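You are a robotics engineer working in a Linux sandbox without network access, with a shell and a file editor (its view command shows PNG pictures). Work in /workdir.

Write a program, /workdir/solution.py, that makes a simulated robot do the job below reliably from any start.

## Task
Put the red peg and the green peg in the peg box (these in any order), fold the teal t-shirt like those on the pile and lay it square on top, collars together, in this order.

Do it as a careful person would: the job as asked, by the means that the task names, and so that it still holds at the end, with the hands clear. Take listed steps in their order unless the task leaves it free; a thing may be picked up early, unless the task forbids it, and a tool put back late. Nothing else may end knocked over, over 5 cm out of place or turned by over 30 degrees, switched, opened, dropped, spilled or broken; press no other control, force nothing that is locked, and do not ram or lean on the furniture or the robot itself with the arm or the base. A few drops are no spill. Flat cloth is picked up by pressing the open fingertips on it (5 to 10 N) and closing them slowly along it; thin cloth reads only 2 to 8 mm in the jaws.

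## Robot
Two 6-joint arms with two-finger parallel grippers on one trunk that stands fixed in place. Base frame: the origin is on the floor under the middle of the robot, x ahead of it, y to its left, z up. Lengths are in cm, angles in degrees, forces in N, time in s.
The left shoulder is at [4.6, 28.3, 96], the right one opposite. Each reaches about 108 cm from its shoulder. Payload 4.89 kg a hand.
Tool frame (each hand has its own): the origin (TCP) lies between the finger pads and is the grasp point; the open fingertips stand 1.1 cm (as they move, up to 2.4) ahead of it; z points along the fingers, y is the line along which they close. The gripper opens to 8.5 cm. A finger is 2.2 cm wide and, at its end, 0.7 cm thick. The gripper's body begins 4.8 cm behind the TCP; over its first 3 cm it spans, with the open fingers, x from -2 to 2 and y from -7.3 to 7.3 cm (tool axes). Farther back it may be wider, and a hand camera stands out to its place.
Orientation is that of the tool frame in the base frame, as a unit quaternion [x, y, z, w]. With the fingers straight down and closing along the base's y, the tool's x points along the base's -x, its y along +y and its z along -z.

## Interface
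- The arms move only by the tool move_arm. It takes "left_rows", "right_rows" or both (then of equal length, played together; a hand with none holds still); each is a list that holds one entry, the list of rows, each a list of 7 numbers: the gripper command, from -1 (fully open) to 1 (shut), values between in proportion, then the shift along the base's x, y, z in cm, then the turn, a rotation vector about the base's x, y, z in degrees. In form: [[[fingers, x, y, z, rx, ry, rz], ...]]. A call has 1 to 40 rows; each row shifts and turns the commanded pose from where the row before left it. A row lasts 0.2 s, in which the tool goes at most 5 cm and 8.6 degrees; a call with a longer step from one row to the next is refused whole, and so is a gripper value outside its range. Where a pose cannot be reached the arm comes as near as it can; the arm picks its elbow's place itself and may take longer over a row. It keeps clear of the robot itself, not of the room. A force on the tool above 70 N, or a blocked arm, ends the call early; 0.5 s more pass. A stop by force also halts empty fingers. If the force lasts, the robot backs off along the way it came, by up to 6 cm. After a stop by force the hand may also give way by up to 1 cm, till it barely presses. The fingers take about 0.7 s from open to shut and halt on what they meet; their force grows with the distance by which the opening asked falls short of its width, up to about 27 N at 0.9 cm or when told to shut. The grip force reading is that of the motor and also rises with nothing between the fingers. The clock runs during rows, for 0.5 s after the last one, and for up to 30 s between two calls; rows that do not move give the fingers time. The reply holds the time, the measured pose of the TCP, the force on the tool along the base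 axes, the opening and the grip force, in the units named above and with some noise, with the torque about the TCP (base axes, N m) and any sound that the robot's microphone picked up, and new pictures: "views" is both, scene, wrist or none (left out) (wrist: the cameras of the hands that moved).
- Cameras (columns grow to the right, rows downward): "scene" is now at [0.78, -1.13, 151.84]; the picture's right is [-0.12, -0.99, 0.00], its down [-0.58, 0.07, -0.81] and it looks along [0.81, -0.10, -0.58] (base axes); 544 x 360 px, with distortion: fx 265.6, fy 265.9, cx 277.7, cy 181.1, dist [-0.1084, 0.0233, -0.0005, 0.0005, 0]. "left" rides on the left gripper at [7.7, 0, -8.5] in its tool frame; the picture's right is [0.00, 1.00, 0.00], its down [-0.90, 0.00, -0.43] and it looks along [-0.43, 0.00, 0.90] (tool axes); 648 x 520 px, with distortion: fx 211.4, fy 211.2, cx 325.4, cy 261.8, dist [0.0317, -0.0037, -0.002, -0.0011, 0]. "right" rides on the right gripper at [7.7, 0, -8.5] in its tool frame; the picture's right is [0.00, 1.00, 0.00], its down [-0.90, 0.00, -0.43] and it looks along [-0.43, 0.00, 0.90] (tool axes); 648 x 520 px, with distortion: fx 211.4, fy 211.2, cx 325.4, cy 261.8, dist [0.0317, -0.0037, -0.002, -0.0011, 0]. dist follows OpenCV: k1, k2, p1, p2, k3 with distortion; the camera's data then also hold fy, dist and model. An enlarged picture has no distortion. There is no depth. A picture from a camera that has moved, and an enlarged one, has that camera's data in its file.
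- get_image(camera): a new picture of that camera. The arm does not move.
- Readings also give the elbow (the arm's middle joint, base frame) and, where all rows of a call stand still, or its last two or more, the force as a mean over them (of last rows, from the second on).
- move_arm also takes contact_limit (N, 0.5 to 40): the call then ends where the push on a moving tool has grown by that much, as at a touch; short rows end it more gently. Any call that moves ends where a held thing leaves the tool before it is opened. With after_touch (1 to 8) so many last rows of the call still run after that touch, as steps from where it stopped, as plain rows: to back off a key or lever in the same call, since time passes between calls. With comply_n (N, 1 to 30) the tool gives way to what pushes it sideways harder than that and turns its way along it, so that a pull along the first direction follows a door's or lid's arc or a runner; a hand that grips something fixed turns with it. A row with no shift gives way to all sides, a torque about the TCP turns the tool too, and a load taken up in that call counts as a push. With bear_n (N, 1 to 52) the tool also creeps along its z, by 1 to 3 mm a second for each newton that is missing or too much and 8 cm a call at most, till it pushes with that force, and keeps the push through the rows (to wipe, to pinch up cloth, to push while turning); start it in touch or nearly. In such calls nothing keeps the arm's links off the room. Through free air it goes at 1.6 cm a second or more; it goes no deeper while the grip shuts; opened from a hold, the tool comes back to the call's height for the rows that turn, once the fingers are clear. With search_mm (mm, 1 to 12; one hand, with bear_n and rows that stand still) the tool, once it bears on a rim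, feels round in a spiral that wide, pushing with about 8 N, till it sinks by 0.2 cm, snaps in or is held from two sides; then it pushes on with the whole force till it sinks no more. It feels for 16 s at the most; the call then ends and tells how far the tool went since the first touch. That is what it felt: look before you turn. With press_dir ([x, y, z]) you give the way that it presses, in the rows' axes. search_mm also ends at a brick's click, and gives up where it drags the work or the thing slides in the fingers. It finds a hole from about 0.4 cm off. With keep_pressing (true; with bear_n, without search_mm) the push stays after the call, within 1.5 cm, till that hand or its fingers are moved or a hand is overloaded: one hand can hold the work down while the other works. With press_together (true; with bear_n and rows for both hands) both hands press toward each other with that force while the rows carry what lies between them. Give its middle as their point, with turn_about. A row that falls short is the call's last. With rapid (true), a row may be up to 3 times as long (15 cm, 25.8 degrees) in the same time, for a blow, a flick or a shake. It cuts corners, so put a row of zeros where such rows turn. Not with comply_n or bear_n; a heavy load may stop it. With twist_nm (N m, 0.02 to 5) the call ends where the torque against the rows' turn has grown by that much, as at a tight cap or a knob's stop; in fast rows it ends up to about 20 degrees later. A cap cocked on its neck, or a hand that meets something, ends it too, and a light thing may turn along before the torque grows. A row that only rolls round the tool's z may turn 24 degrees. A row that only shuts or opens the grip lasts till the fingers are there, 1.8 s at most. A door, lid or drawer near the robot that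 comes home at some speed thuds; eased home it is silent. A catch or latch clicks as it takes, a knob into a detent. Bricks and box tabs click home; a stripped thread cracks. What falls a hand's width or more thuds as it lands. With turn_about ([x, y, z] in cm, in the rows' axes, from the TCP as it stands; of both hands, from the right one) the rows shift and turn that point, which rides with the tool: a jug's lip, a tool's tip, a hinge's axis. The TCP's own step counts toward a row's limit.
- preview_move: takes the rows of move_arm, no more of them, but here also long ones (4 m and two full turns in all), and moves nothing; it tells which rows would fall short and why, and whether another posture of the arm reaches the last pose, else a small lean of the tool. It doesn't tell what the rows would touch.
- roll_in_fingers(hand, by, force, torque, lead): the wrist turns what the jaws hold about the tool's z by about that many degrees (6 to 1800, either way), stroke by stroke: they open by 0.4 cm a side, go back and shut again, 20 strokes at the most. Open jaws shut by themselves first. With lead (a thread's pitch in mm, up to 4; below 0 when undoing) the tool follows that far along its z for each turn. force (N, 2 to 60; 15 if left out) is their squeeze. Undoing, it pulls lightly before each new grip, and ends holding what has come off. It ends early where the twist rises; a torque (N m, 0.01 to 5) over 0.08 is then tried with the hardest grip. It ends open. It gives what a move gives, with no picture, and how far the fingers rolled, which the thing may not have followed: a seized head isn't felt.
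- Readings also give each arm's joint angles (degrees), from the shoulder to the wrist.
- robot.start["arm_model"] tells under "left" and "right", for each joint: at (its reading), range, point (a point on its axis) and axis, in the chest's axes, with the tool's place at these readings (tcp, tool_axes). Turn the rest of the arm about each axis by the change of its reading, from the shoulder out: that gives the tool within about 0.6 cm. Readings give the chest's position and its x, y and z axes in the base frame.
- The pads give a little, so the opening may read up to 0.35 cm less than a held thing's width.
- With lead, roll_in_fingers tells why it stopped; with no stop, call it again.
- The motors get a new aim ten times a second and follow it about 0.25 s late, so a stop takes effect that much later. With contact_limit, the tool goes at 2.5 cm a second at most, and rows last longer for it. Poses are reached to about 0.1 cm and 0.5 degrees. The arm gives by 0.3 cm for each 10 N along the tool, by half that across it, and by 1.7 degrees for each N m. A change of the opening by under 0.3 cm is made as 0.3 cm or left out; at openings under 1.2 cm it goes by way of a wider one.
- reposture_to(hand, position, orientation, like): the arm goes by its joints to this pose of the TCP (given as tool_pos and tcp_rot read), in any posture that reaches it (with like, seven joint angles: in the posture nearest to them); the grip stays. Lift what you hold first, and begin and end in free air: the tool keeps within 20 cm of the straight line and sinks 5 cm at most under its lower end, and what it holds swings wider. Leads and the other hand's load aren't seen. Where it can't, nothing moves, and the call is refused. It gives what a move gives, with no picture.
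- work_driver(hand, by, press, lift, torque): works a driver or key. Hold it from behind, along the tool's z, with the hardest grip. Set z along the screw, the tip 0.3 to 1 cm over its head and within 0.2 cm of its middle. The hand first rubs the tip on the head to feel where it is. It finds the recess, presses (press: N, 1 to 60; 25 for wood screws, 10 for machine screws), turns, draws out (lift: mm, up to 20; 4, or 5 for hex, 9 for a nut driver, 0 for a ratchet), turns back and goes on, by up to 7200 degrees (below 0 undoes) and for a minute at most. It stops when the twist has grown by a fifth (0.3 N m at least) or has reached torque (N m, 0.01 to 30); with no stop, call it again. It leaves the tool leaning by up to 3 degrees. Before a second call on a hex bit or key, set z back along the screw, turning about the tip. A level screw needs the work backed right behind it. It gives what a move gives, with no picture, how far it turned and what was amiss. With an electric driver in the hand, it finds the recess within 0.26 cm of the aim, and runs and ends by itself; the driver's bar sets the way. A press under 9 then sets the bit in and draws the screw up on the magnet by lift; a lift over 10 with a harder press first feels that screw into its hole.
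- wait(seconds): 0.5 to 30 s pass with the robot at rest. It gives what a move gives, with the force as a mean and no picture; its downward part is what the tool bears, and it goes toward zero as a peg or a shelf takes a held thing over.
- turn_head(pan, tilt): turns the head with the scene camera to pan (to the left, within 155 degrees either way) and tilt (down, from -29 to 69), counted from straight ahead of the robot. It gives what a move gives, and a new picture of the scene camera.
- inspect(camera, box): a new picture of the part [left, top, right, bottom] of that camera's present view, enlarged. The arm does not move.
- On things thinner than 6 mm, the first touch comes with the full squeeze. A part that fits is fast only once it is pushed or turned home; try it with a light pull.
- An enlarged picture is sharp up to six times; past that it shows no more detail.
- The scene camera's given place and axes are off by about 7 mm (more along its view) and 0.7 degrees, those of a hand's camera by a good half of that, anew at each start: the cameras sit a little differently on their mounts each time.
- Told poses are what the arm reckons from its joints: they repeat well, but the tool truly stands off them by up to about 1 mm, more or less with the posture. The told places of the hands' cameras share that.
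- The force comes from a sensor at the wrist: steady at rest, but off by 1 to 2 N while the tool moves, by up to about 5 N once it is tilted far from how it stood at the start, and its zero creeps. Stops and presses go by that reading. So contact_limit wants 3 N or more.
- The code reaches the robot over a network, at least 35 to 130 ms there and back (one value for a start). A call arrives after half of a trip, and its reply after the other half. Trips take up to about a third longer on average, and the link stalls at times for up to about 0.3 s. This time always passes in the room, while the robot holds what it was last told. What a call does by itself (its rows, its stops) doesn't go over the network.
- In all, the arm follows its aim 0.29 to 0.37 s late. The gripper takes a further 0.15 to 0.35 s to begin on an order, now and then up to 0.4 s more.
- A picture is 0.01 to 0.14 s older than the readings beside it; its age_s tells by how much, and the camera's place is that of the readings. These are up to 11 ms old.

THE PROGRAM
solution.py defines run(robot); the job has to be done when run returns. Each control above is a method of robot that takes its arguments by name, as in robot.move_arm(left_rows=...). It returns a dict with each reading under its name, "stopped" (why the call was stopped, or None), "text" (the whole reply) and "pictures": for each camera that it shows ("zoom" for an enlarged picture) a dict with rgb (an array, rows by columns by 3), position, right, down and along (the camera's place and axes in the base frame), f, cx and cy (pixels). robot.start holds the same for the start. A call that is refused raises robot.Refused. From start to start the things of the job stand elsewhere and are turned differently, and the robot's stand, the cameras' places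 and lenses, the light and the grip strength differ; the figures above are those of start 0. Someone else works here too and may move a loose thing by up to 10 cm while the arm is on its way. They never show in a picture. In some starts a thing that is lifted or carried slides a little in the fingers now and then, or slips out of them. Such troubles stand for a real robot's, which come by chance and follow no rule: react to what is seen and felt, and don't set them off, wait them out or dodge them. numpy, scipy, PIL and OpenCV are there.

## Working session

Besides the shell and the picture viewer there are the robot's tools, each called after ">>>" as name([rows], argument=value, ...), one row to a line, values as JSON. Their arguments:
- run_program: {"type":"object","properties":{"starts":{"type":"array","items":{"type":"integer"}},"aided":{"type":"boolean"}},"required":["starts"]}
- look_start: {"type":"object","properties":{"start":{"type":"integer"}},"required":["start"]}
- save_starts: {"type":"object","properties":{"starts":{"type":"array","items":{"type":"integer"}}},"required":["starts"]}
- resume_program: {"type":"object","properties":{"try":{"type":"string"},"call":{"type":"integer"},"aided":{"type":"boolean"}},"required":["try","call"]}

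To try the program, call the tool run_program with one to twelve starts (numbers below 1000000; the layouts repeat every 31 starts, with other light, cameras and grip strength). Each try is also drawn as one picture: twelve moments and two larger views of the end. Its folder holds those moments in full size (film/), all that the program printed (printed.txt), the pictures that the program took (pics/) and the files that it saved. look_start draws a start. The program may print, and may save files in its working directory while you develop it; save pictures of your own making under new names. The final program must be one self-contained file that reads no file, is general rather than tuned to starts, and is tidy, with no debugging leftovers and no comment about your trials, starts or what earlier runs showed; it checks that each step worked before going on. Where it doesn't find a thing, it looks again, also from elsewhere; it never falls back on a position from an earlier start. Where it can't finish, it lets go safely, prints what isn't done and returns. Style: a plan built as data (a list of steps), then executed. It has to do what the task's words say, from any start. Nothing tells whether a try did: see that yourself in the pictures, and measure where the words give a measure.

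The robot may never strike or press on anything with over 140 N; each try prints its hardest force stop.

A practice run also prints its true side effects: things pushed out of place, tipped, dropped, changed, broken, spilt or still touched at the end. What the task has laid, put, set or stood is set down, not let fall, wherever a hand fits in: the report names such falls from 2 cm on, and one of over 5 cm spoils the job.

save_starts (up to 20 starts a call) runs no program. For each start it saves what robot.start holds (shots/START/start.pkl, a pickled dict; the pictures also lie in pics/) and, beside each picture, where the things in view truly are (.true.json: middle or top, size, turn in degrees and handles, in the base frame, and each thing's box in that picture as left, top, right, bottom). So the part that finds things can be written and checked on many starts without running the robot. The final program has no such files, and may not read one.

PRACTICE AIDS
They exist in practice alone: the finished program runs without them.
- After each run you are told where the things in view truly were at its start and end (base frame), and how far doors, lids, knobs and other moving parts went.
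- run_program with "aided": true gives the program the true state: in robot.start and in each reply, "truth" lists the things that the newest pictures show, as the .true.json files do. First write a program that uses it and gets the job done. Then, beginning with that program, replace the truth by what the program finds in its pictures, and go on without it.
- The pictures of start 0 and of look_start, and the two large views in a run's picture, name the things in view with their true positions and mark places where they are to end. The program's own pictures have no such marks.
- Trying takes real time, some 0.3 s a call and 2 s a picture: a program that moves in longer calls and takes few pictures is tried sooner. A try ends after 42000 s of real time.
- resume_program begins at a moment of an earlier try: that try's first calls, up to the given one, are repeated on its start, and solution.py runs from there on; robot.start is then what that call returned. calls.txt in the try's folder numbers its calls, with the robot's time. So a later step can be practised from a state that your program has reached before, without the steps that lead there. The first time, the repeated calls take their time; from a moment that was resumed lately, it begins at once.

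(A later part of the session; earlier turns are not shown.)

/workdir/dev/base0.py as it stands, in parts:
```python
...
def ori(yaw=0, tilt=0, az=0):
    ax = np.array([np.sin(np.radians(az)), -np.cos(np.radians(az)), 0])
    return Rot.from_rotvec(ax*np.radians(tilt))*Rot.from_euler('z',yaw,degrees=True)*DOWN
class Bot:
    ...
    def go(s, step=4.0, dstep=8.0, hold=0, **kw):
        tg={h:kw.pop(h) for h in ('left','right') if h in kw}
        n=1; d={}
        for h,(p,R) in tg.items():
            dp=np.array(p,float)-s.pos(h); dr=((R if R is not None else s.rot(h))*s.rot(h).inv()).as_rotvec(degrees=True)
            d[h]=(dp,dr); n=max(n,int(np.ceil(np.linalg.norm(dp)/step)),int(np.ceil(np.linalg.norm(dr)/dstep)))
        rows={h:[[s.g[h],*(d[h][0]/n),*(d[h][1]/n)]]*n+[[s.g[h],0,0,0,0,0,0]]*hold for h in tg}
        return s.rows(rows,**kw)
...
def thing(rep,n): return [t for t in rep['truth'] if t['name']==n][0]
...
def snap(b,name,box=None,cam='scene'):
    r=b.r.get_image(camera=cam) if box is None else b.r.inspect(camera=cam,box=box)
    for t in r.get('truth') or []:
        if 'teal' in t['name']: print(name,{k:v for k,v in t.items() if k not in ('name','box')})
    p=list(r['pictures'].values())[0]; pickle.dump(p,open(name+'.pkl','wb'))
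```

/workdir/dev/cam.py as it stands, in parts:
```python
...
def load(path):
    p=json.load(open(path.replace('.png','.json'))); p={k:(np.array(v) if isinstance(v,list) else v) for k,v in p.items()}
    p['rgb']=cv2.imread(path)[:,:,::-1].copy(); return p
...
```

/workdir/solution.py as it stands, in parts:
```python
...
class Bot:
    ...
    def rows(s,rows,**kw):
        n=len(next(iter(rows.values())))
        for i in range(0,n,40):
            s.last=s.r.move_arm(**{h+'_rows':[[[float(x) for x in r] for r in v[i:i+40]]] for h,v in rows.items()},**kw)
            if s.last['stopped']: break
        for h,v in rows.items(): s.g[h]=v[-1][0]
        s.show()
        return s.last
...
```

View /workdir/runs/005_start4/film.png

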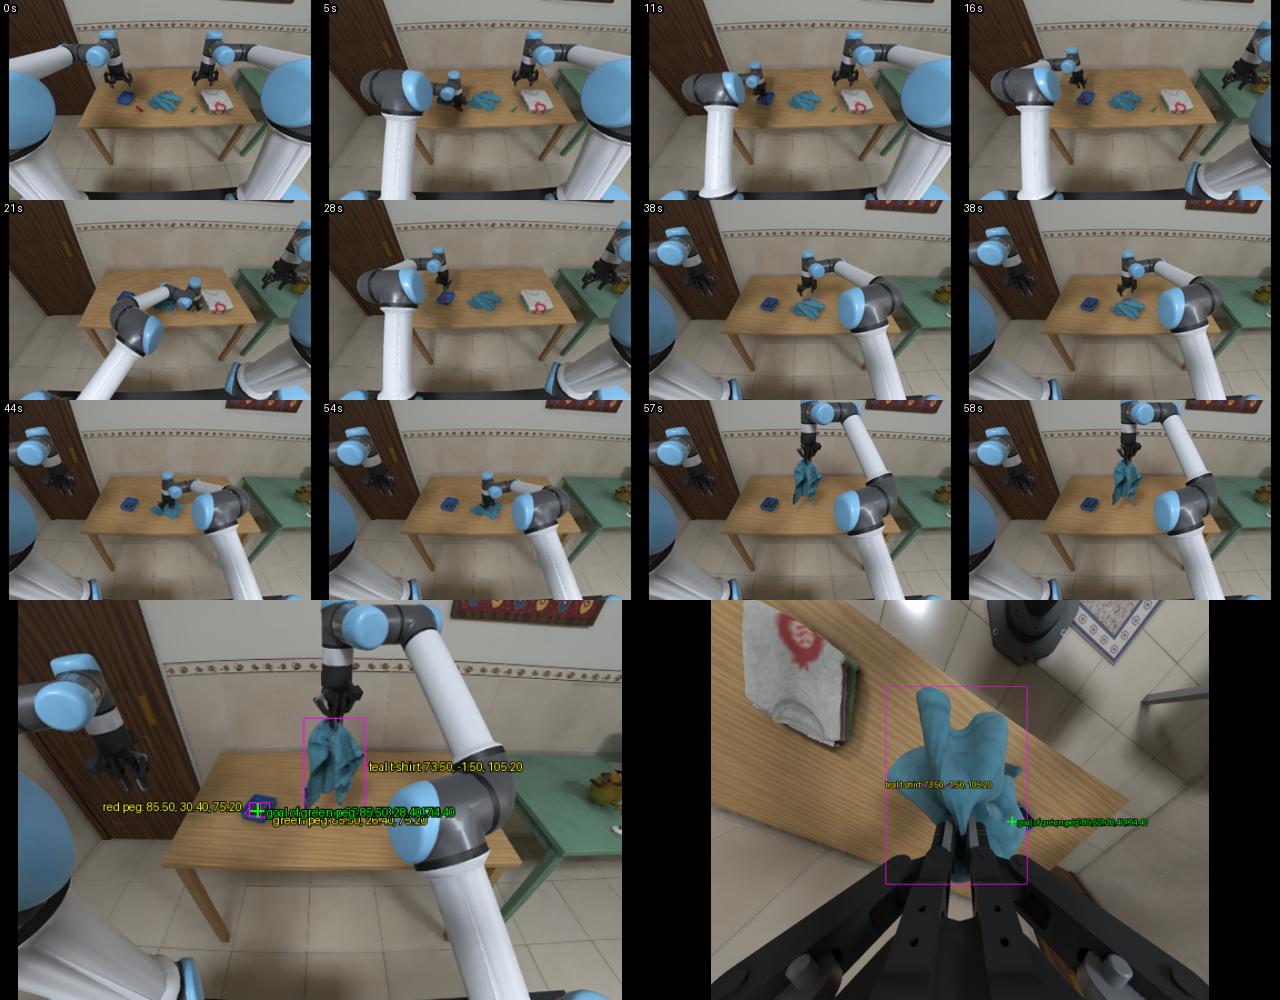

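```bash
cd /workdir/dev; cat > e3.py <<'EOF'
def run(robot):
    b=Bot(robot); t0=time.time(); print('start',t0)
    t=thing(robot.start,'teal t-shirt'); c=np.array(t['centre'])
    b.go(right=([50,-55,112],ori(0,0,0)),left=([50,55,112],ori(0,0,0)),step=5)
    robot.turn_head(pan=float(np.degrees(np.arctan2(c[1],c[0]))),tilt=42)
    snap(b,'z',[130,90,410,275])
    print('end',time.time(),time.time()-t0)
EOF
cat base0.py e3.py > ../solution.py
```

```text
(no output)
```

>>> run_program(starts=[0,2,3,9,11,13,19,22,25,28,29,15], aided=true)

```text
start 0: the program ran to its end; ended at 4 s after 3 calls; force stops 0; side effects: none; picture: runs/006_start0/film.png
truly, at the start (base frame, cm): red peg middle [80.5, 1.0, 74.8], turned -10.0 degrees; eid pegs top [92.2, 24.4, 74.4], turned -69.0 degrees; green peg middle [86.1, -34.1, 74.8], turned -9.0 degrees; teal t-shirt middle [91.5, -13.8, 76.6], its own corners (two of the hem, then the upper outer ends) [[86.0, -16.1, 74.6], [88.5, -11.5, 74.2], [92.4, -17.2, 74.1], [91.3, 0.8, 74.7]], the middle of its top edge [95.4, -10.0, 74.2], 20% lying open
truly, at the end (base frame, cm): red peg middle [80.5, 1.0, 74.8], turned -10.0 degrees; eid pegs top [92.2, 24.4, 74.4], turned -69.0 degrees; green peg middle [86.1, -34.1, 74.8], turned -9.0 degrees; teal t-shirt middle [91.5, -13.8, 76.6], its own corners (two of the hem, then the upper outer ends) [[86.0, -16.1, 74.6], [88.5, -11.5, 74.2], [92.4, -17.2, 74.1], [91.3, 0.8, 74.7]], the middle of its top edge [95.4, -10.0, 74.2], 20% lying open
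start 1798487068.3868475
 t=2.2 stop None | l [49.88, 55.01, 111.99] F[0.1, -0.6, 0.4] o8.53 g0.1 | r [50.07, -54.97, 111.99] F[0.3, 0.4, 0.1] o8.53 g0.0
z {'centre': [91.5, -13.8, 76.6], 'corners': [[92.1, -27.2, 77.0], [102.9, -10.4, 74.3], [90.2, 1.0, 74.8], [79.1, -17.2, 74.6]], 'top_z': 82.1, 'own_corners': [[86.0, -16.1, 74.6], [88.5, -11.5, 74.2], [92.4, -17.2, 74.1], [91.3, 0.8, 74.7]], 'lies_open': 0.2, 'neck': [95.4, -10.0, 74.2]}
end 1798487078.8358529 10.449005842208862

start 2: the program ran to its end; ended at 4 s after 3 calls; force stops 0; side effects: none; picture: runs/006_start2/film.png
truly, at the start (base frame, cm): red peg middle [73.5, 55.1, 74.8], turned 8.0 degrees; eid pegs top [88.4, 53.6, 74.4], turned -105.0 degrees; green peg middle [80.1, 4.3, 74.8], turned -38.0 degrees; teal t-shirt middle [81.5, 26.2, 76.6], its own corners (two of the hem, then the upper outer ends) [[76.0, 23.9, 74.6], [78.6, 28.5, 74.2], [82.4, 22.8, 74.1], [81.4, 40.8, 74.7]], the middle of its top edge [85.5, 30.0, 74.2], 20% lying open
truly, at the end (base frame, cm): red peg middle [73.5, 55.1, 74.8], turned 8.0 degrees; eid pegs top [88.4, 53.6, 74.4], turned -105.0 degrees; green peg middle [80.1, 4.3, 74.8], turned -38.0 degrees; teal t-shirt middle [81.5, 26.2, 76.6], its own corners (two of the hem, then the upper outer ends) [[76.0, 23.9, 74.6], [78.6, 28.5, 74.2], [82.4, 22.8, 74.1], [81.4, 40.8, 74.7]], the middle of its top edge [85.5, 30.0, 74.2], 20% lying open
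start 1798487031.0926483
 t=3.2 stop None | l [49.89, 55.05, 111.97] F[0.0, 0.0, -0.1] o8.52 g0.1 | r [49.92, -54.98, 111.93] F[-0.2, 0.5, 0.4] o8.52 g0.1
z {'centre': [81.5, 26.2, 76.6], 'corners': [[82.2, 12.8, 77.0], [92.9, 29.7, 74.3], [80.2, 41.1, 74.8], [69.1, 22.8, 74.6]], 'top_z': 82.1, 'own_corners': [[76.0, 23.9, 74.6], [78.6, 28.5, 74.2], [82.4, 22.8, 74.1], [81.4, 40.8, 74.7]], 'lies_open': 0.2, 'neck': [85.5, 30.0, 74.2]}
end 1798487044.1794293 13.08678150177002

start 3: the program ran to its end; ended at 4 s after 3 calls; force stops 0; side effects: none; picture: runs/006_start3/film.png
truly, at the start (base frame, cm): red peg middle [76.7, 51.2, 74.8], turned 30.0 degrees; eid pegs top [91.2, 53.6, 74.4], turned -58.0 degrees; green peg middle [82.0, 1.0, 74.8], turned -13.0 degrees; teal t-shirt middle [86.5, 21.2, 76.6], its own corners (two of the hem, then the upper outer ends) [[81.0, 18.9, 74.6], [83.5, 23.5, 74.2], [87.4, 17.8, 74.1], [86.4, 35.8, 74.7]], the middle of its top edge [90.5, 25.0, 74.2], 20% lying open; folded t-shirt middle [86.8, -16.3, 79.2], turned -114.0 degrees
truly, at the end (base frame, cm): red peg middle [76.7, 51.2, 74.8], turned 30.0 degrees; eid pegs top [91.2, 53.6, 74.4], turned -58.0 degrees; green peg middle [82.0, 1.0, 74.8], turned -13.0 degrees; teal t-shirt middle [86.5, 21.2, 76.6], its own corners (two of the hem, then the upper outer ends) [[81.0, 18.9, 74.6], [83.5, 23.5, 74.2], [87.4, 17.8, 74.1], [86.4, 35.8, 74.7]], the middle of its top edge [90.5, 25.0, 74.2], 20% lying open
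start 1798487031.0932739
 t=2.9 stop None | l [50.0, 54.99, 112.05] F[0.5, 0.4, -0.1] o8.52 g0.0 | r [49.97, -54.98, 111.97] F[1.0, 0.8, 0.3] o8.52 g0.1
z {'centre': [86.5, 21.2, 76.6], 'corners': [[87.2, 7.8, 77.0], [97.9, 24.6, 74.3], [85.2, 36.0, 74.8], [74.1, 17.8, 74.6]], 'top_z': 82.1, 'own_corners': [[81.0, 18.9, 74.6], [83.5, 23.5, 74.2], [87.4, 17.8, 74.1], [86.4, 35.8, 74.7]], 'lies_open': 0.2, 'neck': [90.5, 25.0, 74.2]}
end 1798487043.0256426 11.932369470596313

start 9: the program ran to its end; ended at 4 s after 3 calls; force stops 0; side effects: none; picture: runs/006_start9/film.png
truly, at the start (base frame, cm): red peg middle [76.0, 34.3, 74.8], turned 20.0 degrees; eid pegs top [87.2, 51.2, 74.4], turned -85.0 degrees; green peg middle [78.8, -6.4, 74.8], turned -3.0 degrees; teal t-shirt middle [91.5, 16.2, 76.6], its own corners (two of the hem, then the upper outer ends) [[86.0, 13.9, 74.6], [88.5, 18.5, 74.2], [92.4, 12.8, 74.1], [91.4, 30.8, 74.7]], the middle of its top edge [95.5, 20.0, 74.2], 20% lying open
truly, at the end (base frame, cm): red peg middle [76.0, 34.3, 74.8], turned 20.0 degrees; eid pegs top [87.2, 51.2, 74.4], turned -85.0 degrees; green peg middle [78.8, -6.4, 74.8], turned -3.0 degrees; teal t-shirt middle [91.5, 16.2, 76.6], its own corners (two of the hem, then the upper outer ends) [[86.0, 13.9, 74.6], [88.5, 18.5, 74.2], [92.4, 12.8, 74.1], [91.4, 30.8, 74.7]], the middle of its top edge [95.5, 20.0, 74.2], 20% lying open
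start 1798487071.4552834
 t=2.9 stop None | l [49.9, 55.03, 112.01] F[-0.2, -0.2, -0.4] o8.52 g0.1 | r [49.93, -54.96, 112.03] F[-0.2, 0.4, 0.3] o8.52 g0.0
z {'centre': [91.5, 16.2, 76.6], 'corners': [[92.2, 2.8, 77.0], [102.9, 19.6, 74.3], [90.2, 31.0, 74.8], [79.1, 12.8, 74.6]], 'top_z': 82.1, 'own_corners': [[86.0, 13.9, 74.6], [88.5, 18.5, 74.2], [92.4, 12.8, 74.1], [91.4, 30.8, 74.7]], 'lies_open': 0.2, 'neck': [95.5, 20.0, 74.2]}
end 1798487083.8982513 12.442968368530273

start 11: the program ran to its end; ended at 4 s after 3 calls; force stops 0; side effects: none; picture: runs/006_start11/film.png
truly, at the start (base frame, cm): red peg middle [76.5, -8.1, 74.8], turned -7.0 degrees; eid pegs top [89.5, -0.8, 74.4], turned -83.0 degrees; green peg middle [73.0, -45.0, 74.8], turned -34.0 degrees; teal t-shirt middle [86.5, -28.8, 76.6], its own corners (two of the hem, then the upper outer ends) [[81.0, -31.1, 74.6], [83.5, -26.4, 74.2], [87.4, -32.2, 74.1], [86.3, -14.2, 74.7]], the middle of its top edge [90.4, -25.0, 74.2], 20% lying open
truly, at the end (base frame, cm): red peg middle [76.5, -8.1, 74.8], turned -7.0 degrees; eid pegs top [89.5, -0.8, 74.4], turned -83.0 degrees; green peg middle [73.0, -45.0, 74.8], turned -34.0 degrees; teal t-shirt middle [86.5, -28.8, 76.6], its own corners (two of the hem, then the upper outer ends) [[81.0, -31.1, 74.6], [83.5, -26.4, 74.2], [87.4, -32.2, 74.1], [86.3, -14.2, 74.7]], the middle of its top edge [90.4, -25.0, 74.2], 20% lying open
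start 1798487031.529924
 t=2.5 stop None | l [49.92, 55.02, 112.03] F[-0.3, -0.5, 0.1] o8.51 g0.1 | r [50.0, -54.97, 111.99] F[0.1, 0.4, 0.1] o8.51 g0.1
z {'centre': [86.5, -28.8, 76.6], 'corners': [[87.2, -42.2, 77.0], [97.9, -25.3, 74.3], [85.2, -13.9, 74.8], [74.1, -32.2, 74.6]], 'top_z': 82.1, 'own_corners': [[81.0, -31.1, 74.6], [83.5, -26.4, 74.2], [87.4, -32.2, 74.1], [86.3, -14.2, 74.7]], 'lies_open': 0.2, 'neck': [90.4, -25.0, 74.2]}
end 1798487042.7110696 11.181146144866943

start 13: the program ran to its end; ended at 4 s after 3 calls; force stops 0; side effects: none; picture: runs/006_start13/film.png
truly, at the start (base frame, cm): red peg middle [72.7, -11.0, 74.8], turned 23.0 degrees; eid pegs top [87.4, -2.4, 74.4], turned -117.0 degrees; green peg middle [83.8, -52.6, 74.8], turned 2.0 degrees; teal t-shirt middle [86.5, -28.8, 76.6], its own corners (two of the hem, then the upper outer ends) [[81.0, -31.1, 74.6], [83.5, -26.4, 74.2], [87.4, -32.2, 74.1], [86.3, -14.2, 74.7]], the middle of its top edge [90.4, -25.0, 74.2], 20% lying open; peg box middle [87.4, -2.4, 75.7], turned -117.0 degrees
truly, at the end (base frame, cm): red peg middle [72.7, -11.0, 74.8], turned 23.0 degrees; eid pegs top [87.4, -2.4, 74.4], turned -117.0 degrees; green peg middle [83.8, -52.6, 74.8], turned 2.0 degrees; teal t-shirt middle [86.5, -28.8, 76.6], its own corners (two of the hem, then the upper outer ends) [[81.0, -31.1, 74.6], [83.5, -26.4, 74.2], [87.4, -32.2, 74.1], [86.3, -14.2, 74.7]], the middle of its top edge [90.4, -25.0, 74.2], 20% lying open
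start 1798487071.5504663
 t=2.9 stop None | l [49.91, 54.97, 111.93] F[0.2, -0.6, -0.5] o8.51 g0.0 | r [50.05, -55.0, 112.04] F[-0.4, 0.5, 0.0] o8.51 g0.2
z {'centre': [86.5, -28.8, 76.6], 'corners': [[87.2, -42.2, 77.0], [97.9, -25.3, 74.3], [85.2, -13.9, 74.8], [74.1, -32.2, 74.6]], 'top_z': 82.1, 'own_corners': [[81.0, -31.1, 74.6], [83.5, -26.4, 74.2], [87.4, -32.2, 74.1], [86.3, -14.2, 74.7]], 'lies_open': 0.2, 'neck': [90.4, -25.0, 74.2]}
end 1798487083.5848403 12.034374713897705

start 19: the program ran to its end; ended at 4 s after 3 calls; force stops 0; side effects: none; picture: runs/006_start19/film.png
truly, at the start (base frame, cm): red peg middle [76.3, -3.6, 74.8], turned 23.0 degrees; eid pegs top [84.7, 9.9, 74.4], turned -52.0 degrees; green peg middle [78.7, -41.5, 74.8], turned 3.0 degrees; teal t-shirt middle [86.5, -28.8, 76.6], its own corners (two of the hem, then the upper outer ends) [[81.0, -31.1, 74.6], [83.5, -26.4, 74.2], [87.4, -32.2, 74.1], [86.3, -14.2, 74.7]], the middle of its top edge [90.4, -25.0, 74.2], 20% lying open; peg box middle [84.7, 9.9, 75.7], turned -52.0 degrees
truly, at the end (base frame, cm): red peg middle [76.3, -3.6, 74.8], turned 23.0 degrees; eid pegs top [84.7, 9.9, 74.4], turned -52.0 degrees; green peg middle [78.7, -41.5, 74.8], turned 3.0 degrees; teal t-shirt middle [86.5, -28.8, 76.6], its own corners (two of the hem, then the upper outer ends) [[81.0, -31.1, 74.6], [83.5, -26.4, 74.2], [87.4, -32.2, 74.1], [86.3, -14.2, 74.7]], the middle of its top edge [90.4, -25.0, 74.2], 20% lying open
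start 1798487031.504345
 t=2.5 stop None | l [49.96, 55.04, 112.0] F[0.1, -0.1, 0.6] o8.51 g0.2 | r [50.0, -55.05, 112.03] F[-0.4, 0.1, -0.2] o8.51 g0.0
z {'centre': [86.5, -28.8, 76.6], 'corners': [[87.2, -42.2, 77.0], [97.9, -25.3, 74.3], [85.2, -13.9, 74.8], [74.1, -32.2, 74.6]], 'top_z': 82.1, 'own_corners': [[81.0, -31.1, 74.6], [83.5, -26.4, 74.2], [87.4, -32.2, 74.1], [86.3, -14.2, 74.7]], 'lies_open': 0.2, 'neck': [90.4, -25.0, 74.2]}
end 1798487042.8968773 11.39253282546997

start 22: the program ran to its end; ended at 4 s after 3 calls; force stops 0; side effects: none; picture: runs/006_start22/film.png
truly, at the start (base frame, cm): red peg middle [85.1, -13.7, 74.8], turned -21.0 degrees; eid pegs top [101.9, -7.0, 74.4], turned -168.0 degrees; green peg middle [65.5, -35.1, 74.8], turned -76.0 degrees; teal t-shirt middle [83.2, -39.1, 76.6], its own corners (two of the hem, then the upper outer ends) [[77.7, -36.8, 74.6], [82.8, -35.3, 74.2], [81.5, -42.1, 74.1], [93.4, -28.7, 74.7]], the middle of its top edge [88.7, -39.2, 74.2], 20% lying open; folded t-shirt middle [59.9, -71.6, 79.2], turned -114.0 degrees; folded t-shirt middle [60.8, -72.3, 77.1], turned -113.0 degrees; folded t-shirt middle [60.6, -71.4, 75.0], turned -115.0 degrees
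truly, at the end (base frame, cm): red peg middle [85.1, -13.7, 74.8], turned -21.0 degrees; eid pegs top [101.9, -7.0, 74.4], turned -168.0 degrees; green peg middle [65.5, -35.1, 74.8], turned -76.0 degrees; teal t-shirt middle [83.2, -39.1, 76.6], its own corners (two of the hem, then the upper outer ends) [[77.7, -36.8, 74.6], [82.8, -35.3, 74.2], [81.5, -42.1, 74.1], [93.4, -28.7, 74.7]], the middle of its top edge [88.7, -39.2, 74.2], 20% lying open; folded t-shirt middle [59.9, -71.6, 79.2], turned -114.0 degrees; folded t-shirt middle [60.8, -72.3, 77.1], turned -113.0 degrees; folded t-shirt middle [60.6, -71.4, 75.0], turned -115.0 degrees
start 1798487031.6320548
 t=2.7 stop None | l [49.99, 55.01, 111.93] F[-0.6, -0.3, -0.4] o8.52 g0.1 | r [50.02, -55.02, 111.94] F[0.1, 0.3, -0.1] o8.52 g0.0
z {'centre': [83.2, -39.1, 76.6], 'corners': [[74.2, -49.0, 77.0], [93.8, -44.7, 74.3], [92.8, -27.6, 74.8], [72.1, -32.7, 74.6]], 'top_z': 82.1, 'own_corners': [[77.7, -36.8, 74.6], [82.8, -35.3, 74.2], [81.5, -42.1, 74.1], [93.4, -28.7, 74.7]], 'lies_open': 0.2, 'neck': [88.7, -39.2, 74.2]}
end 1798487043.6851044 12.05305004119873

start 25: the program ran to its end; ended at 4 s after 3 calls; force stops 0; side effects: none; picture: runs/006_start25/film.png
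truly, at the start (base frame, cm): red peg middle [78.0, 49.3, 74.8], turned -26.0 degrees; eid pegs top [87.8, 62.0, 74.4], turned -50.0 degrees; green peg middle [65.2, 7.4, 74.8], turned -43.0 degrees; teal t-shirt middle [81.5, 26.2, 76.6], its own corners (two of the hem, then the upper outer ends) [[76.0, 23.9, 74.6], [78.6, 28.5, 74.2], [82.4, 22.8, 74.1], [81.4, 40.8, 74.7]], the middle of its top edge [85.5, 30.0, 74.2], 20% lying open
truly, at the end (base frame, cm): red peg middle [78.0, 49.3, 74.8], turned -26.0 degrees; eid pegs top [87.8, 62.0, 74.4], turned -50.0 degrees; green peg middle [65.2, 7.4, 74.8], turned -43.0 degrees; teal t-shirt middle [81.5, 26.2, 76.6], its own corners (two of the hem, then the upper outer ends) [[76.0, 23.9, 74.6], [78.6, 28.5, 74.2], [82.4, 22.8, 74.1], [81.4, 40.8, 74.7]], the middle of its top edge [85.5, 30.0, 74.2], 20% lying open
start 1798487070.7436824
 t=3.1 stop None | l [49.97, 55.01, 111.96] F[-0.2, -0.3, 0.1] o8.52 g0.0 | r [50.06, -55.04, 111.98] F[-0.3, 0.0, 0.2] o8.52 g0.1
z {'centre': [81.5, 26.2, 76.6], 'corners': [[82.2, 12.8, 77.0], [92.9, 29.7, 74.3], [80.2, 41.1, 74.8], [69.1, 22.8, 74.6]], 'top_z': 82.1, 'own_corners': [[76.0, 23.9, 74.6], [78.6, 28.5, 74.2], [82.4, 22.8, 74.1], [81.4, 40.8, 74.7]], 'lies_open': 0.2, 'neck': [85.5, 30.0, 74.2]}
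end 1798487083.3147364 12.571054697036743

start 28: the program ran to its end; ended at 4 s after 3 calls; force stops 0; side effects: none; picture: runs/006_start28/film.png
truly, at the start (base frame, cm): red peg middle [85.3, -4.6, 74.8], turned -11.0 degrees; eid pegs top [73.5, 6.4, 74.4], turned -117.0 degrees; green peg middle [77.3, -51.1, 74.8], turned -6.0 degrees; teal t-shirt middle [86.5, -28.8, 76.6], its own corners (two of the hem, then the upper outer ends) [[81.0, -31.1, 74.6], [83.5, -26.5, 74.2], [87.4, -32.2, 74.1], [86.3, -14.2, 74.7]], the middle of its top edge [90.4, -25.0, 74.2], 20% lying open; peg box middle [73.5, 6.4, 75.7], turned -117.0 degrees; folded t-shirt middle [84.8, -68.1, 79.2], turned -80.0 degrees; folded t-shirt middle [86.0, -67.5, 77.1], turned -79.0 degrees
truly, at the end (base frame, cm): red peg middle [85.3, -4.6, 74.8], turned -11.0 degrees; eid pegs top [73.5, 6.4, 74.4], turned -117.0 degrees; green peg middle [77.3, -51.1, 74.8], turned -6.0 degrees; teal t-shirt middle [86.5, -28.8, 76.6], its own corners (two of the hem, then the upper outer ends) [[81.0, -31.1, 74.6], [83.5, -26.5, 74.2], [87.4, -32.2, 74.1], [86.3, -14.2, 74.7]], the middle of its top edge [90.4, -25.0, 74.2], 20% lying open
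start 1798487031.2901368
 t=2.5 stop None | l [49.89, 54.97, 112.03] F[0.4, -0.4, -0.3] o8.53 g0.1 | r [50.01, -54.95, 112.02] F[0.1, -0.6, 0.0] o8.53 g0.1
z {'centre': [86.5, -28.8, 76.6], 'corners': [[87.1, -42.2, 77.0], [97.9, -25.4, 74.3], [85.1, -14.0, 74.8], [74.1, -32.2, 74.6]], 'top_z': 82.1, 'own_corners': [[81.0, -31.1, 74.6], [83.5, -26.5, 74.2], [87.4, -32.2, 74.1], [86.3, -14.2, 74.7]], 'lies_open': 0.2, 'neck': [90.4, -25.0, 74.2]}
end 1798487042.265288 10.975151777267456

start 29: the program ran to its end; ended at 4 s after 3 calls; force stops 0; side effects: none; picture: runs/006_start29/film.png
truly, at the start (base frame, cm): red peg middle [63.8, 31.8, 74.8], turned 19.0 degrees; eid pegs top [57.1, 61.8, 74.4], turned -85.0 degrees; green peg middle [88.7, 9.0, 74.8], turned 66.0 degrees; teal t-shirt middle [81.5, 33.7, 76.6], its own corners (two of the hem, then the upper outer ends) [[79.2, 28.2, 74.6], [77.8, 33.3, 74.2], [84.5, 32.0, 74.1], [71.1, 43.9, 74.7]], the middle of its top edge [81.6, 39.2, 74.2], 20% lying open; peg box middle [57.1, 61.8, 75.7], turned -85.0 degrees
truly, at the end (base frame, cm): red peg middle [63.8, 31.8, 74.8], turned 19.0 degrees; eid pegs top [57.1, 61.8, 74.4], turned -85.0 degrees; green peg middle [88.7, 9.0, 74.8], turned 66.0 degrees; teal t-shirt middle [81.5, 33.7, 76.6], its own corners (two of the hem, then the upper outer ends) [[79.2, 28.2, 74.6], [77.8, 33.3, 74.2], [84.5, 32.0, 74.1], [71.1, 43.9, 74.7]], the middle of its top edge [81.6, 39.2, 74.2], 20% lying open; peg box middle [57.1, 61.8, 75.7], turned -85.0 degrees
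start 1798487071.3016703
 t=3.1 stop None | l [49.98, 54.97, 112.08] F[-0.4, -0.2, -0.4] o8.51 g0.1 | r [50.07, -55.1, 112.0] F[0.5, 0.0, 0.1] o8.51 g0.0
z {'centre': [81.5, 33.7, 76.6], 'corners': [[91.4, 24.7, 77.0], [87.1, 44.3, 74.3], [70.1, 43.3, 74.8], [75.1, 22.6, 74.6]], 'top_z': 82.1, 'own_corners': [[79.2, 28.2, 74.6], [77.8, 33.3, 74.2], [84.5, 32.0, 74.1], [71.1, 43.9, 74.7]], 'lies_open': 0.2, 'neck': [81.6, 39.2, 74.2]}
end 1798487084.7392862 13.43761658668518

start 15: the program ran to its end; ended at 4 s after 3 calls; force stops 0; side effects: none; picture: runs/006_start15/film.png
truly, at the start (base frame, cm): red peg middle [80.4, 2.0, 74.8], turned -2.0 degrees; eid pegs top [93.5, 16.2, 74.4], turned -101.0 degrees; green peg middle [77.9, -22.9, 74.8], turned -8.0 degrees; teal t-shirt middle [91.5, -13.8, 76.6], its own corners (two of the hem, then the upper outer ends) [[86.0, -16.1, 74.6], [88.5, -11.5, 74.2], [92.4, -17.2, 74.1], [91.3, 0.8, 74.7]], the middle of its top edge [95.4, -10.0, 74.2], 20% lying open; folded t-shirt middle [90.2, -54.6, 79.2], turned -111.0 degrees; folded t-shirt middle [91.0, -55.3, 77.1], turned -110.0 degrees; folded t-shirt middle [90.6, -54.4, 75.0], turned -112.0 degrees
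truly, at the end (base frame, cm): red peg middle [80.4, 2.0, 74.8], turned -2.0 degrees; eid pegs top [93.5, 16.2, 74.4], turned -101.0 degrees; green peg middle [77.9, -22.9, 74.8], turned -8.0 degrees; teal t-shirt middle [91.5, -13.8, 76.6], its own corners (two of the hem, then the upper outer ends) [[86.0, -16.1, 74.6], [88.5, -11.5, 74.2], [92.4, -17.2, 74.1], [91.3, 0.8, 74.7]], the middle of its top edge [95.4, -10.0, 74.2], 20% lying open
start 1798487070.5573213
 t=2.3 stop None | l [50.03, 54.95, 111.99] F[1.0, -0.4, -0.3] o8.53 g0.0 | r [49.93, -54.98, 112.02] F[-0.2, 0.4, 0.1] o8.53 g0.1
z {'centre': [91.5, -13.8, 76.6], 'corners': [[92.1, -27.2, 77.0], [102.9, -10.4, 74.3], [90.2, 1.0, 74.8], [79.1, -17.2, 74.6]], 'top_z': 82.1, 'own_corners': [[86.0, -16.1, 74.6], [88.5, -11.5, 74.2], [92.4, -17.2, 74.1], [91.3, 0.8, 74.7]], 'lies_open': 0.2, 'neck': [95.4, -10.0, 74.2]}
end 1798487080.44428 9.886959314346313
```

```bash
cd /workdir
cd dev; cat > lib.py <<'EOF'
import os, time, pickle
import numpy as np, cv2
from scipy.spatial.transform import Rotation as Rot
DOWN = Rot.from_quat([0,1,0,0]); HANDS=('left','right'); SIDE={'left':1,'right':-1}
A=lambda *a: np.array(a,float)
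def unit(v): v=np.asarray(v,float); return v/max(np.linalg.norm(v),1e-9)
def ori(yaw=0, tilt=0, az=0):
    ax = A(np.sin(np.radians(az)), -np.cos(np.radians(az)), 0)
    return Rot.from_rotvec(ax*np.radians(tilt))*Rot.from_euler('z',yaw,degrees=True)*DOWN
def gcmd(w): return float(np.clip(1-2*w/8.5,-1,1))
def tip(w): return 2.4-1.3*(w/8.5)**2.2
def slack(h,p,R):
    z=R.apply([0,0,1]); c=np.asarray(p)-24.2*z-A(6,42*SIDE[h],96); d=np.hypot(c[0],c[1])
    if d<16: return -10
    phi=np.arctan2(c[1],c[0])+SIDE[h]*np.arcsin(13.4/d); e=A(np.cos(phi),np.sin(phi),0); n=A(-e[1],e[0],0)
    a=-unit(np.cross(n,z)); w=c-10*a
    return 81.5-np.hypot(w@e,w[2])
LOG=open('log.txt','w') if __name__!='lib' else None
def log(*a): print(*a,file=LOG,flush=True)
class Bot:
    def __init__(s, robot):
        s.r=robot; s.last=robot.start; s.t0=time.time()
        s.w={h:(robot.start[h+'_opening'] if robot.start[h+'_opening']>1.2 else 0) for h in HANDS}
        s.p={}; s.R={}
        for h in HANDS: s.sync(h)
    def sync(s,h): s.p[h]=s.pos(h); s.R[h]=Rot.from_quat(s.last[h+'_tcp_rot'])
    def pos(s,h): return np.array(s.last[h+'_tool_pos'])
    def show(s,tag=''):
        l=s.last
        log(tag,'t=%.1f real=%d'%(l['clock'],time.time()-s.t0),*['| %s %s F%s o%.2f g%.1f'%(h[0],l[h+'_tool_pos'],l[h+'_wrist_force'],l[h+'_opening'],l[h+'_grasp_force']) for h in HANDS], (l['stopped'] or '')[:90])
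    def path(s,*keys,step=4.9,tag='',**kw):
        """keys: dicts hand->(p,R,w) (None keeps), optional n (least rows), step"""
        hs=[h for h in HANDS if any(h in k for k in keys)]; rows={h:[] for h in hs}; fast=False
        for k in keys:
            n=k.get('n',1); st=k.get('step',step); d={}; fast|=st>5
            for h in hs:
                p,R,w=(tuple(k.get(h,()))+(None,)*3)[:3]
                p=s.p[h] if p is None else np.array(p,float); R=s.R[h] if R is None else R; w=s.w[h] if w is None else w
                if slack(h,p,R)<0: log('UNREACHABLE',h,p,slack(h,p,R))
                d[h]=(p-s.p[h],(R*s.R[h].inv()).as_rotvec(degrees=True),s.w[h],w); s.p[h],s.R[h],s.w[h]=p,R,w
                n=max(n,int(np.ceil(np.linalg.norm(d[h][0])/st)),int(np.ceil(np.linalg.norm(d[h][1])/(8.5*max(1,st/5)))))
            for h in hs:
                dp,dr,w0,w1=d[h]
                rows[h]+=[[gcmd(w0+(w1-w0)*(i+1)/n),*map(float,dp/n),*map(float,dr/n)] for i in range(n)]
        if fast: kw['rapid']=True
        n=len(rows[hs[0]])
        for i in range(0,n,40):
            s.last=s.r.move_arm(**{h+'_rows':[v[i:i+40]] for h,v in rows.items()},**kw)
            if s.last['stopped']: break
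        s.show(tag+' n=%d'%n)
        for h in hs:
            if s.last['stopped'] or 'bear_n' in kw or np.linalg.norm(s.pos(h)-s.p[h])>1.5:
                if not s.last['stopped'] and 'bear_n' not in kw: log('   OFF',h,s.p[h],[l for l in s.last['text'].split('\n') if 'short' in l])
                s.sync(h)
        return s.last
    def snap(s,name,cam='scene',box=None):
        r=s.r.get_image(camera=cam) if box is None else s.r.inspect(camera=cam,box=[int(x) for x in box])
        p=list(r['pictures'].values())[0]; s.tr=None
        for t in r.get('truth') or []:
            if 'teal' in t['name']: s.tr=t; log('  ',name,{k:v for k,v in t.items() if k not in ('name','box','corners')})
        p['truth']=r.get('truth'); pickle.dump(p,open(name+'.pkl','wb')); return p
def thing(rep,n): return [t for t in rep['truth'] if t['name']==n][0]
def pegs_truth(b):
    st=b.r.start; bx=thing(st,'eid pegs'); box=np.array(bx['top']); by=(bx['yaw']+180)%180-90
    ax=A(-np.sin(np.radians(by)),np.cos(np.radians(by)),0)
    b.path(dict(right=([55,-50,105],ori(),4)),step=10)
    for n,off in (('red peg',2),('green peg',-2)):
        t=thing(st,n); p=np.array(t['centre']); h='left'
        R=ori(t['yaw'],15 if slack(h,p+[0,0,2],ori())<1 else 0,-42); z=R.apply([0,0,1])
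        b.path(dict(left=(p-z*10,R,4.5),step=10),dict(left=(p-z*1.9,),step=3),dict(n=1),dict(left=(None,None,0)),dict(n=2),
               dict(left=(p+[0,0,12],)),dict(left=(box+ax*off+[0,0,12],ori(by)),step=10),dict(left=(box+ax*off+[0,0,3.4],),step=3),dict(n=1),dict(left=(None,None,3.2)),dict(n=2),dict(left=(box+ax*off+[0,0,14],)),tag='peg')
def variant(robot,table):
    log(os.getcwd())
    f=robot.start['pictures']['scene']['f']
    return int(np.argmin([abs(f-x) for x in table]))
EOF
cd ..; python3 - <<'EOF'
import json,numpy as np
for s in range(31):
    th={}
    for c in ['scene','left','right']:
        for t in json.load(open(f'shots/{s}/pics/000_{c}.true.json'))['things']: th[t['name']]=t
    c=np.array(th['teal t-shirt']['centre'][:2]); a=np.radians({22:-45,29:45}.get(s,0)); u=np.array([np.cos(a),np.sin(a)]); v=np.array([-u[1],u[0]]); o=c-24.5*u
    f=lambda p:np.round([(np.array(p[:2])-o)@u,(np.array(p[:2])-o)@v]).astype(int)
    pl=th.get('folded t-shirt')
    print(s,'edge',o.round(),'box',f(th['eid pegs']['top']),'pile',(f(pl['centre']),round(pl['yaw']+90-np.degrees(a))) if pl else None)
EOF
```

```text
0 edge [ 67. -14.] box [25 38] pile None
1 edge [ 67. -14.] box [24 32] pile None
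2 edge [57. 26.] box [31 27] pile None
3 edge [62. 21.] box [29 32] pile (array([ 25, -38]), -24)
4 edge [57. -4.] box [28 32] pile (array([ 22, -39]), 1)
5 edge [62. -9.] box [20 37] pile (array([ 33, -39]), 24)
6 edge [62. -9.] box [25 24] pile None
7 edge [ 67. -14.] box [25 40] pile (array([ 23, -40]), 14)
8 edge [57.  6.] box [25 34] pile (array([ 22, -40]), 22)
9 edge [67. 16.] box [20 35] pile None
10 edge [62. 11.] box [31 28] pile None
11 edge [ 62. -29.] box [28 28] pile None
12 edge [62. 21.] box [31 27] pile None
13 edge [ 62. -29.] box [25 26] pile None
14 edge [ 67. -14.] box [25 28] pile (array([ 24, -42]), -12)
15 edge [ 67. -14.] box [26 30] pile (array([ 24, -41]), -22)
16 edge [57. 16.] box [31 38] pile (array([ 23, -39]), 9)
17 edge [57. 16.] box [25 35] pile (array([ 25, -36]), -15)
18 edge [62.  1.] box [28 32] pile (array([ 30, -40]), -8)
19 edge [ 62. -29.] box [23 39] pile None
20 edge [57.  6.] box [13 35] pile None
21 edge [57. 16.] box [28 24] pile (array([ 19, -39]), 4)
22 edge [ 66. -22.] box [15 36] pile (array([ 31, -39]), 20)
23 edge [62.  1.] box [27 31] pile None
24 edge [57. 26.] box [24 37] pile (array([ 30, -38]), -5)
25 edge [57. 26.] box [31 36] pile None
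26 edge [62.  1.] box [15 38] pile (array([ 22, -38]), 15)
27 edge [62. 11.] box [12 37] pile None
28 edge [ 62. -29.] box [12 35] pile (array([ 24, -39]), 11)
29 edge [64. 16.] box [27 37] pile None
30 edge [57. 16.] box [26 39] pile None
```

>>> save_starts(starts=[35,66,97,128,159])

```text
shots/35: start.pkl, pics/000_scene.true.json, pics/000_right.true.json, pics/000_left.true.json
shots/66: start.pkl, pics/000_scene.true.json, pics/000_right.true.json, pics/000_left.true.json
shots/97: start.pkl, pics/000_scene.true.json, pics/000_right.true.json, pics/000_left.true.json
shots/128: start.pkl, pics/000_scene.true.json, pics/000_right.true.json, pics/000_left.true.json
shots/159: start.pkl, pics/000_scene.true.json, pics/000_right.true.json, pics/000_left.true.json
```

```bash
cd /workdir/dev; python3 -c "
import pickle
print([pickle.load(open(f'../shots/{s}/start.pkl','rb'))['pictures']['scene']['f'] for s in (4,35,66,97,128,159)])" > fs.txt; cat fs.txt
cat > e4.py <<EOF
FS=$(cat fs.txt)
EOF
cat >> e4.py <<'EOF'
ZB=[130,20,420,300]
def pinch(b,h,xy,R,w,z0=77.0):
    b.path({h:([xy[0],xy[1],88],R,w),'step':10},{h:([xy[0],xy[1],z0+tip(w)],)},tag='above')
    b.path({h:([xy[0],xy[1],73.5+tip(w)],)},step=1,contact_limit=6,tag='touch')
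    b.path({h:(b.p[h]+[0,0,tip(0)-tip(w)-0.15],None,0),'n':5},dict(n=2),tag='close')
def side(h): az=-45*SIDE[h]; return ori(az,90,az)
def midair(b,h,idx,name):
    o='left' if h=='right' else 'right'
    R=side(h); z=R.apply([0,0,1])
    b.snap(name+'0',box=ZB); q=np.array(b.tr['own_corners'][idx]); low=min(c[2] for c in b.tr['own_corners'])
    r=(q-b.p[o])[:2]
    if q[2]>low+1.5 and np.linalg.norm(r)>2:
        want=np.degrees(np.arctan2(-z[1],-z[0])); d=(want-np.degrees(np.arctan2(r[1],r[0]))+180)%360-180
        j=b.last[o+'_joint angles'][6]; d=float(np.clip(d,-165-j,165-j) if o=='left' else np.clip(d,j-165,j+165)); log('turn',d,j)
        b.path({o:(None,Rot.from_euler('z',d,degrees=True)*b.R[o]),h:(q-z*20,R,8.5)},dict(n=5),tag='turn')
        b.snap(name+'1',box=ZB); q=np.array(b.tr['own_corners'][idx])
    b.path({h:(q-z*14+[0,0,2],R,8.5)},tag='pre')
    b.snap(name+'2',cam=h); q=np.array(b.tr['own_corners'][idx]) if b.tr else q
    g=q+unit(b.p[o]-q)*2.2+z*0.5
    b.path({h:(g,)},dict(n=1),{h:(None,None,0),'n':3},dict(n=2),tag='grab')
    b.snap(name+'3',cam=h)
    return np.linalg.norm(g-b.p[o])
def stretch(b,L,yc=-5,x=47,z=122):
    P=lambda L:dict(left=([x,yc+L/2,z],ori(-90)),right=([x,yc-L/2,z],ori(90)))
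    b.path(P(L-8),P(L-1),tag='spread')
    b.path(P(L+9),contact_limit=4,tag='taut')
    L=np.linalg.norm(b.p['left']-b.p['right']); log('L',L)
    L-=1
    b.path(dict(P(L),n=1),dict(n=3),tag='ease'); b.snap('hang',box=[100,20,450,300]); return L
def lay(b,L,yc=-5):
    P=lambda x,z,t=0:dict(left=([x,yc+L/2,z],ori(-90,t)),right=([x,yc-L/2,z],ori(90,t)))
    b.path(dict(P(47,95),step=8),P(60,84),P(85,84,10),P(100,78,28),tag='lay')
    b.path(dict(left=(None,None,4),right=(None,None,4),n=2),dict(n=2),P(98,88,28),tag='free')
def fling(b,L,yc=-5):
    P=lambda x,z,t=0:dict(left=([x,yc+L/2,z],ori(-90,t)),right=([x,yc-L/2,z],ori(90,t)))
    b.path(P(40,126),dict(P(80,116,10),step=14),dict(P(88,100,10),step=14),dict(P(80,86),step=8),P(62,78),tag='fling')
    b.path(dict(left=(None,None,4),right=(None,None,4),n=2),dict(n=2),P(60,88),tag='free')
def run(robot):
    b=Bot(robot); V=variant(robot,FS); print('variant',V)
    S2=np.array(thing(robot.start,'teal t-shirt')['own_corners'][3])
    robot.turn_head(pan=-3,tilt=42)
    pegs_truth(b)
    across=V in (0,2,4); w=[4,4,3,5,5,3][V]
    pinch(b,'left',S2[:2]+([0,-2.3] if across else [0,-w/2+0.8]),ori(-90 if across else 0),w)
    k=dict(right=([35,-32,92],side('right'),8.5)) if V!=4 else {}
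    b.path(dict(left=([76,8,100],ori(-60)),step=7),dict(left=([48,6,139],ori(-60)),step=7,**k),dict(n=5),tag='lift')
    b.snap('h1',box=ZB); oc=np.array(b.tr['own_corners']); low=int(np.argmin(oc[:2,2]))
    if V in (0,1): L=midair(b,'right',2,'m')
    elif V==2: L=midair(b,'right',low,'m')
    elif V in (3,5):
        midair(b,'right',low,'m')
        b.path(dict(left=([48,20,110],)),dict(left=(None,None,8.5)),dict(n=2),dict(left=([38,35,115],ori(-45,45,-45)),right=([48,-10,110],ori(60,45,45))),dict(left=([35,32,105],side('left')),right=([48,-6,139],ori(60))),dict(n=5),tag='swap')
        L=midair(b,'left',1-low,'n')
    else:
        b.path(dict(left=([68,-10,134],ori(-60,20,-30))),dict(left=([68,-8,122],ori(-60,10,-30))),dict(left=([68,28,88],ori(-90))),tag='drape')
        b.snap('d',box=[170,110,370,260]); q=np.array(b.tr['own_corners'][2]); d=unit((b.p['left']-q)[:2])
        pinch(b,'right',q[:2]+d*2.3,ori(np.degrees(np.arctan2(d[1],d[0]))),4); L=50
        b.path(dict(left=([62,22,122],),right=([62,-22,122],ori(90))),tag='up')
    L=stretch(b,L)
    (fling if V in (1,5) else lay)(b,L)
    b.path(dict(left=([55,45,110],ori(-45)),right=([55,-50,110],ori(45)),step=12),tag='away')
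    b.snap('end',box=[170,90,380,260])
    for i in range(3): robot.wait(seconds=1); log('idle',time.time()-b.t0)
EOF
cat > mock0.py <<'EOF'
import pickle,sys,os,numpy as np,json
from scipy.spatial.transform import Rotation as Rot
class M:
    Refused=Exception
    def __init__(s,n):
        s.start=pickle.load(open(f'/workdir/shots/{n}/start.pkl','rb')); s.st=dict(s.start)
        th={}
        for c in ['scene','left','right']:
            for t in json.load(open(f'/workdir/shots/{n}/pics/000_{c}.true.json'))['things']: th[t['name']]=t
        s.start['truth']=s.st['truth']=list(th.values())
    def move_arm(s,rapid=False,**kw):
        for h in ('left','right'):
            if h+'_rows' in kw:
                rows=kw[h+'_rows'][0]; assert 1<=len(rows)<=40
                for r in rows:
                    assert np.linalg.norm(r[1:4])<=(15 if rapid else 5) and np.linalg.norm(r[4:])<=(25.8 if rapid else 8.6),r
                    s.st[h+'_tool_pos']=list(np.round(np.array(s.st[h+'_tool_pos'])+r[1:4],2).tolist()); s.st[h+'_tcp_rot']=(Rot.from_rotvec(r[4:],degrees=True)*Rot.from_quat(s.st[h+'_tcp_rot'])).as_quat()
        s.st['clock']+=len(rows)*.2+.6
        return dict(s.st)
    def __getattr__(s,n):
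        def f(**kw):
            r=dict(s.st); r['truth']=[dict(name='teal t-shirt',own_corners=[[48,4,78],[52,8,98],[45,9,82],[48,6,139]])]; return r
        return f
os.chdir('/workdir/tmp'); g={'__name__':'sol'}; exec(open('/workdir/solution.py').read(),g)
for n in sys.argv[1:]: g['run'](M(int(n)))
EOF
cat lib.py e4.py > ../solution.py; python3 mock0.py 4 35 66 97 128 159; grep -E "UNREACH|away" ../tmp/log.txt | cut -c1-100
```

```text
[248.3, 311.0, 292.2, 276.9, 288.0, 249.4]
variant 0
variant 1
variant 2
variant 3
variant 4
variant 5
UNREACHABLE right [ 35. -32.  92.] -10
UNREACHABLE right [ 35. -32.  92.] -10
away n=5 t=45.0 real=0 | l [54.96, 44.99, 109.93] F[0.0, 0.0, 0.0] o8.52 g0.0 | r [54.98, -49.94, 11
UNREACHABLE right [ 35. -32.  92.] -10
UNREACHABLE right [ 35. -32.  92.] -10
away n=3 t=44.0 real=0 | l [54.97, 45.01, 109.92] F[0.0, 0.0, 0.0] o8.51 g0.1 | r [54.92, -49.97, 11
UNREACHABLE right [ 35. -32.  92.] -10
UNREACHABLE right [ 35. -32.  92.] -10
away n=5 t=41.4 real=0 | l [55.05, 45.08, 109.84] F[0.0, 0.0, 0.0] o8.53 g0.1 | r [55.09, -49.97, 10
UNREACHABLE right [ 35. -32.  92.] -10
UNREACHABLE right [ 35. -32.  92.] -10
UNREACHABLE left [ 35.  32. 105.] -10
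UNREACHABLE left [ 35.  32. 105.] -10
UNREACHABLE left [37.85786438 22.14213562 98.        ] -10
UNREACHABLE left [37.85786438 22.14213562 98.        ] -10
away n=5 t=54.4 real=0 | l [55.04, 45.11, 109.87] F[0.0, 0.0, 0.0] o8.53 g0.2 | r [55.09, -49.98, 11
UNREACHABLE left [ 68. -10. 134.] -3.040952644843273
away n=5 t=48.6 real=0 | l [54.96, 44.95, 109.9] F[0.0, 0.0, 0.0] o8.53 g0.0 | r [55.0, -50.05, 109.
UNREACHABLE right [ 35. -32.  92.] -10
UNREACHABLE right [ 35. -32.  92.] -10
UNREACHABLE left [ 35.  32. 105.] -10
UNREACHABLE left [ 35.  32. 105.] -10
UNREACHABLE left [37.85786438 22.14213562 98.        ] -10
UNREACHABLE left [37.85786438 22.14213562 98.        ] -10
away n=3 t=53.4 real=0 | l [54.99, 45.05, 109.84] F[0.0, 0.0, 0.0] o8.52 g0.1 | r [55.04, -49.93, 10
```

```bash
cd /workdir/dev; python3 - <<'EOF'
s=open('e4.py').read()
s=s.replace("az=-45*SIDE[h]","az=-55*SIDE[h]").replace("[35,-32,92]","[39,2,84]").replace("[48,6,139]","[49,20,139]").replace("ZB=[130,20,420,300]","ZB=[110,20,440,300]")
s=s.replace("dict(left=([38,35,115],ori(-45,45,-45)),right=([48,-10,110],ori(60,45,45))),dict(left=([35,32,105],side('left')),right=([48,-6,139],ori(60)))","dict(left=([48,28,120],ori(-55,30,-55)),right=([48,-18,110],ori(60,45,55))),dict(left=([42,4,106],side('left')),right=([49,-20,139],ori(60)))")
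s=s.replace("b.path(dict(left=([48,20,110],)),dict(left=(None,None,8.5))","b.path(dict(left=([52,32,112],),right=([48,0,100],)),dict(left=(None,None,8.5))")
s=s.replace("dict(left=([68,-10,134],ori(-60,20,-30)))","dict(left=([66,-10,134],ori(-60,30,-40)))")
s=s.replace("q-z*20","q-z*18")
open('e4.py','w').write(s)
s=open('mock0.py').read()
s=s.replace("own_corners=[[48,4,78],[52,8,98],[45,9,82],[48,6,139]])","own_corners=(np.array([[0,-2,-61],[4,2,-40],[-3,3,-57],[0,0,0]])+max(s.st['left_tool_pos'],s.st['right_tool_pos'],key=lambda p:p[2])).tolist())")
open('mock0.py','w').write(s)
EOF
cat lib.py e4.py > ../solution.py; python3 mock0.py 4 35 66 97 128 159; grep -E "UNREACH" ../tmp/log.txt | cut -c1-100
```

```text
variant 0
variant 1
variant 2
variant 3
variant 4
variant 5
```

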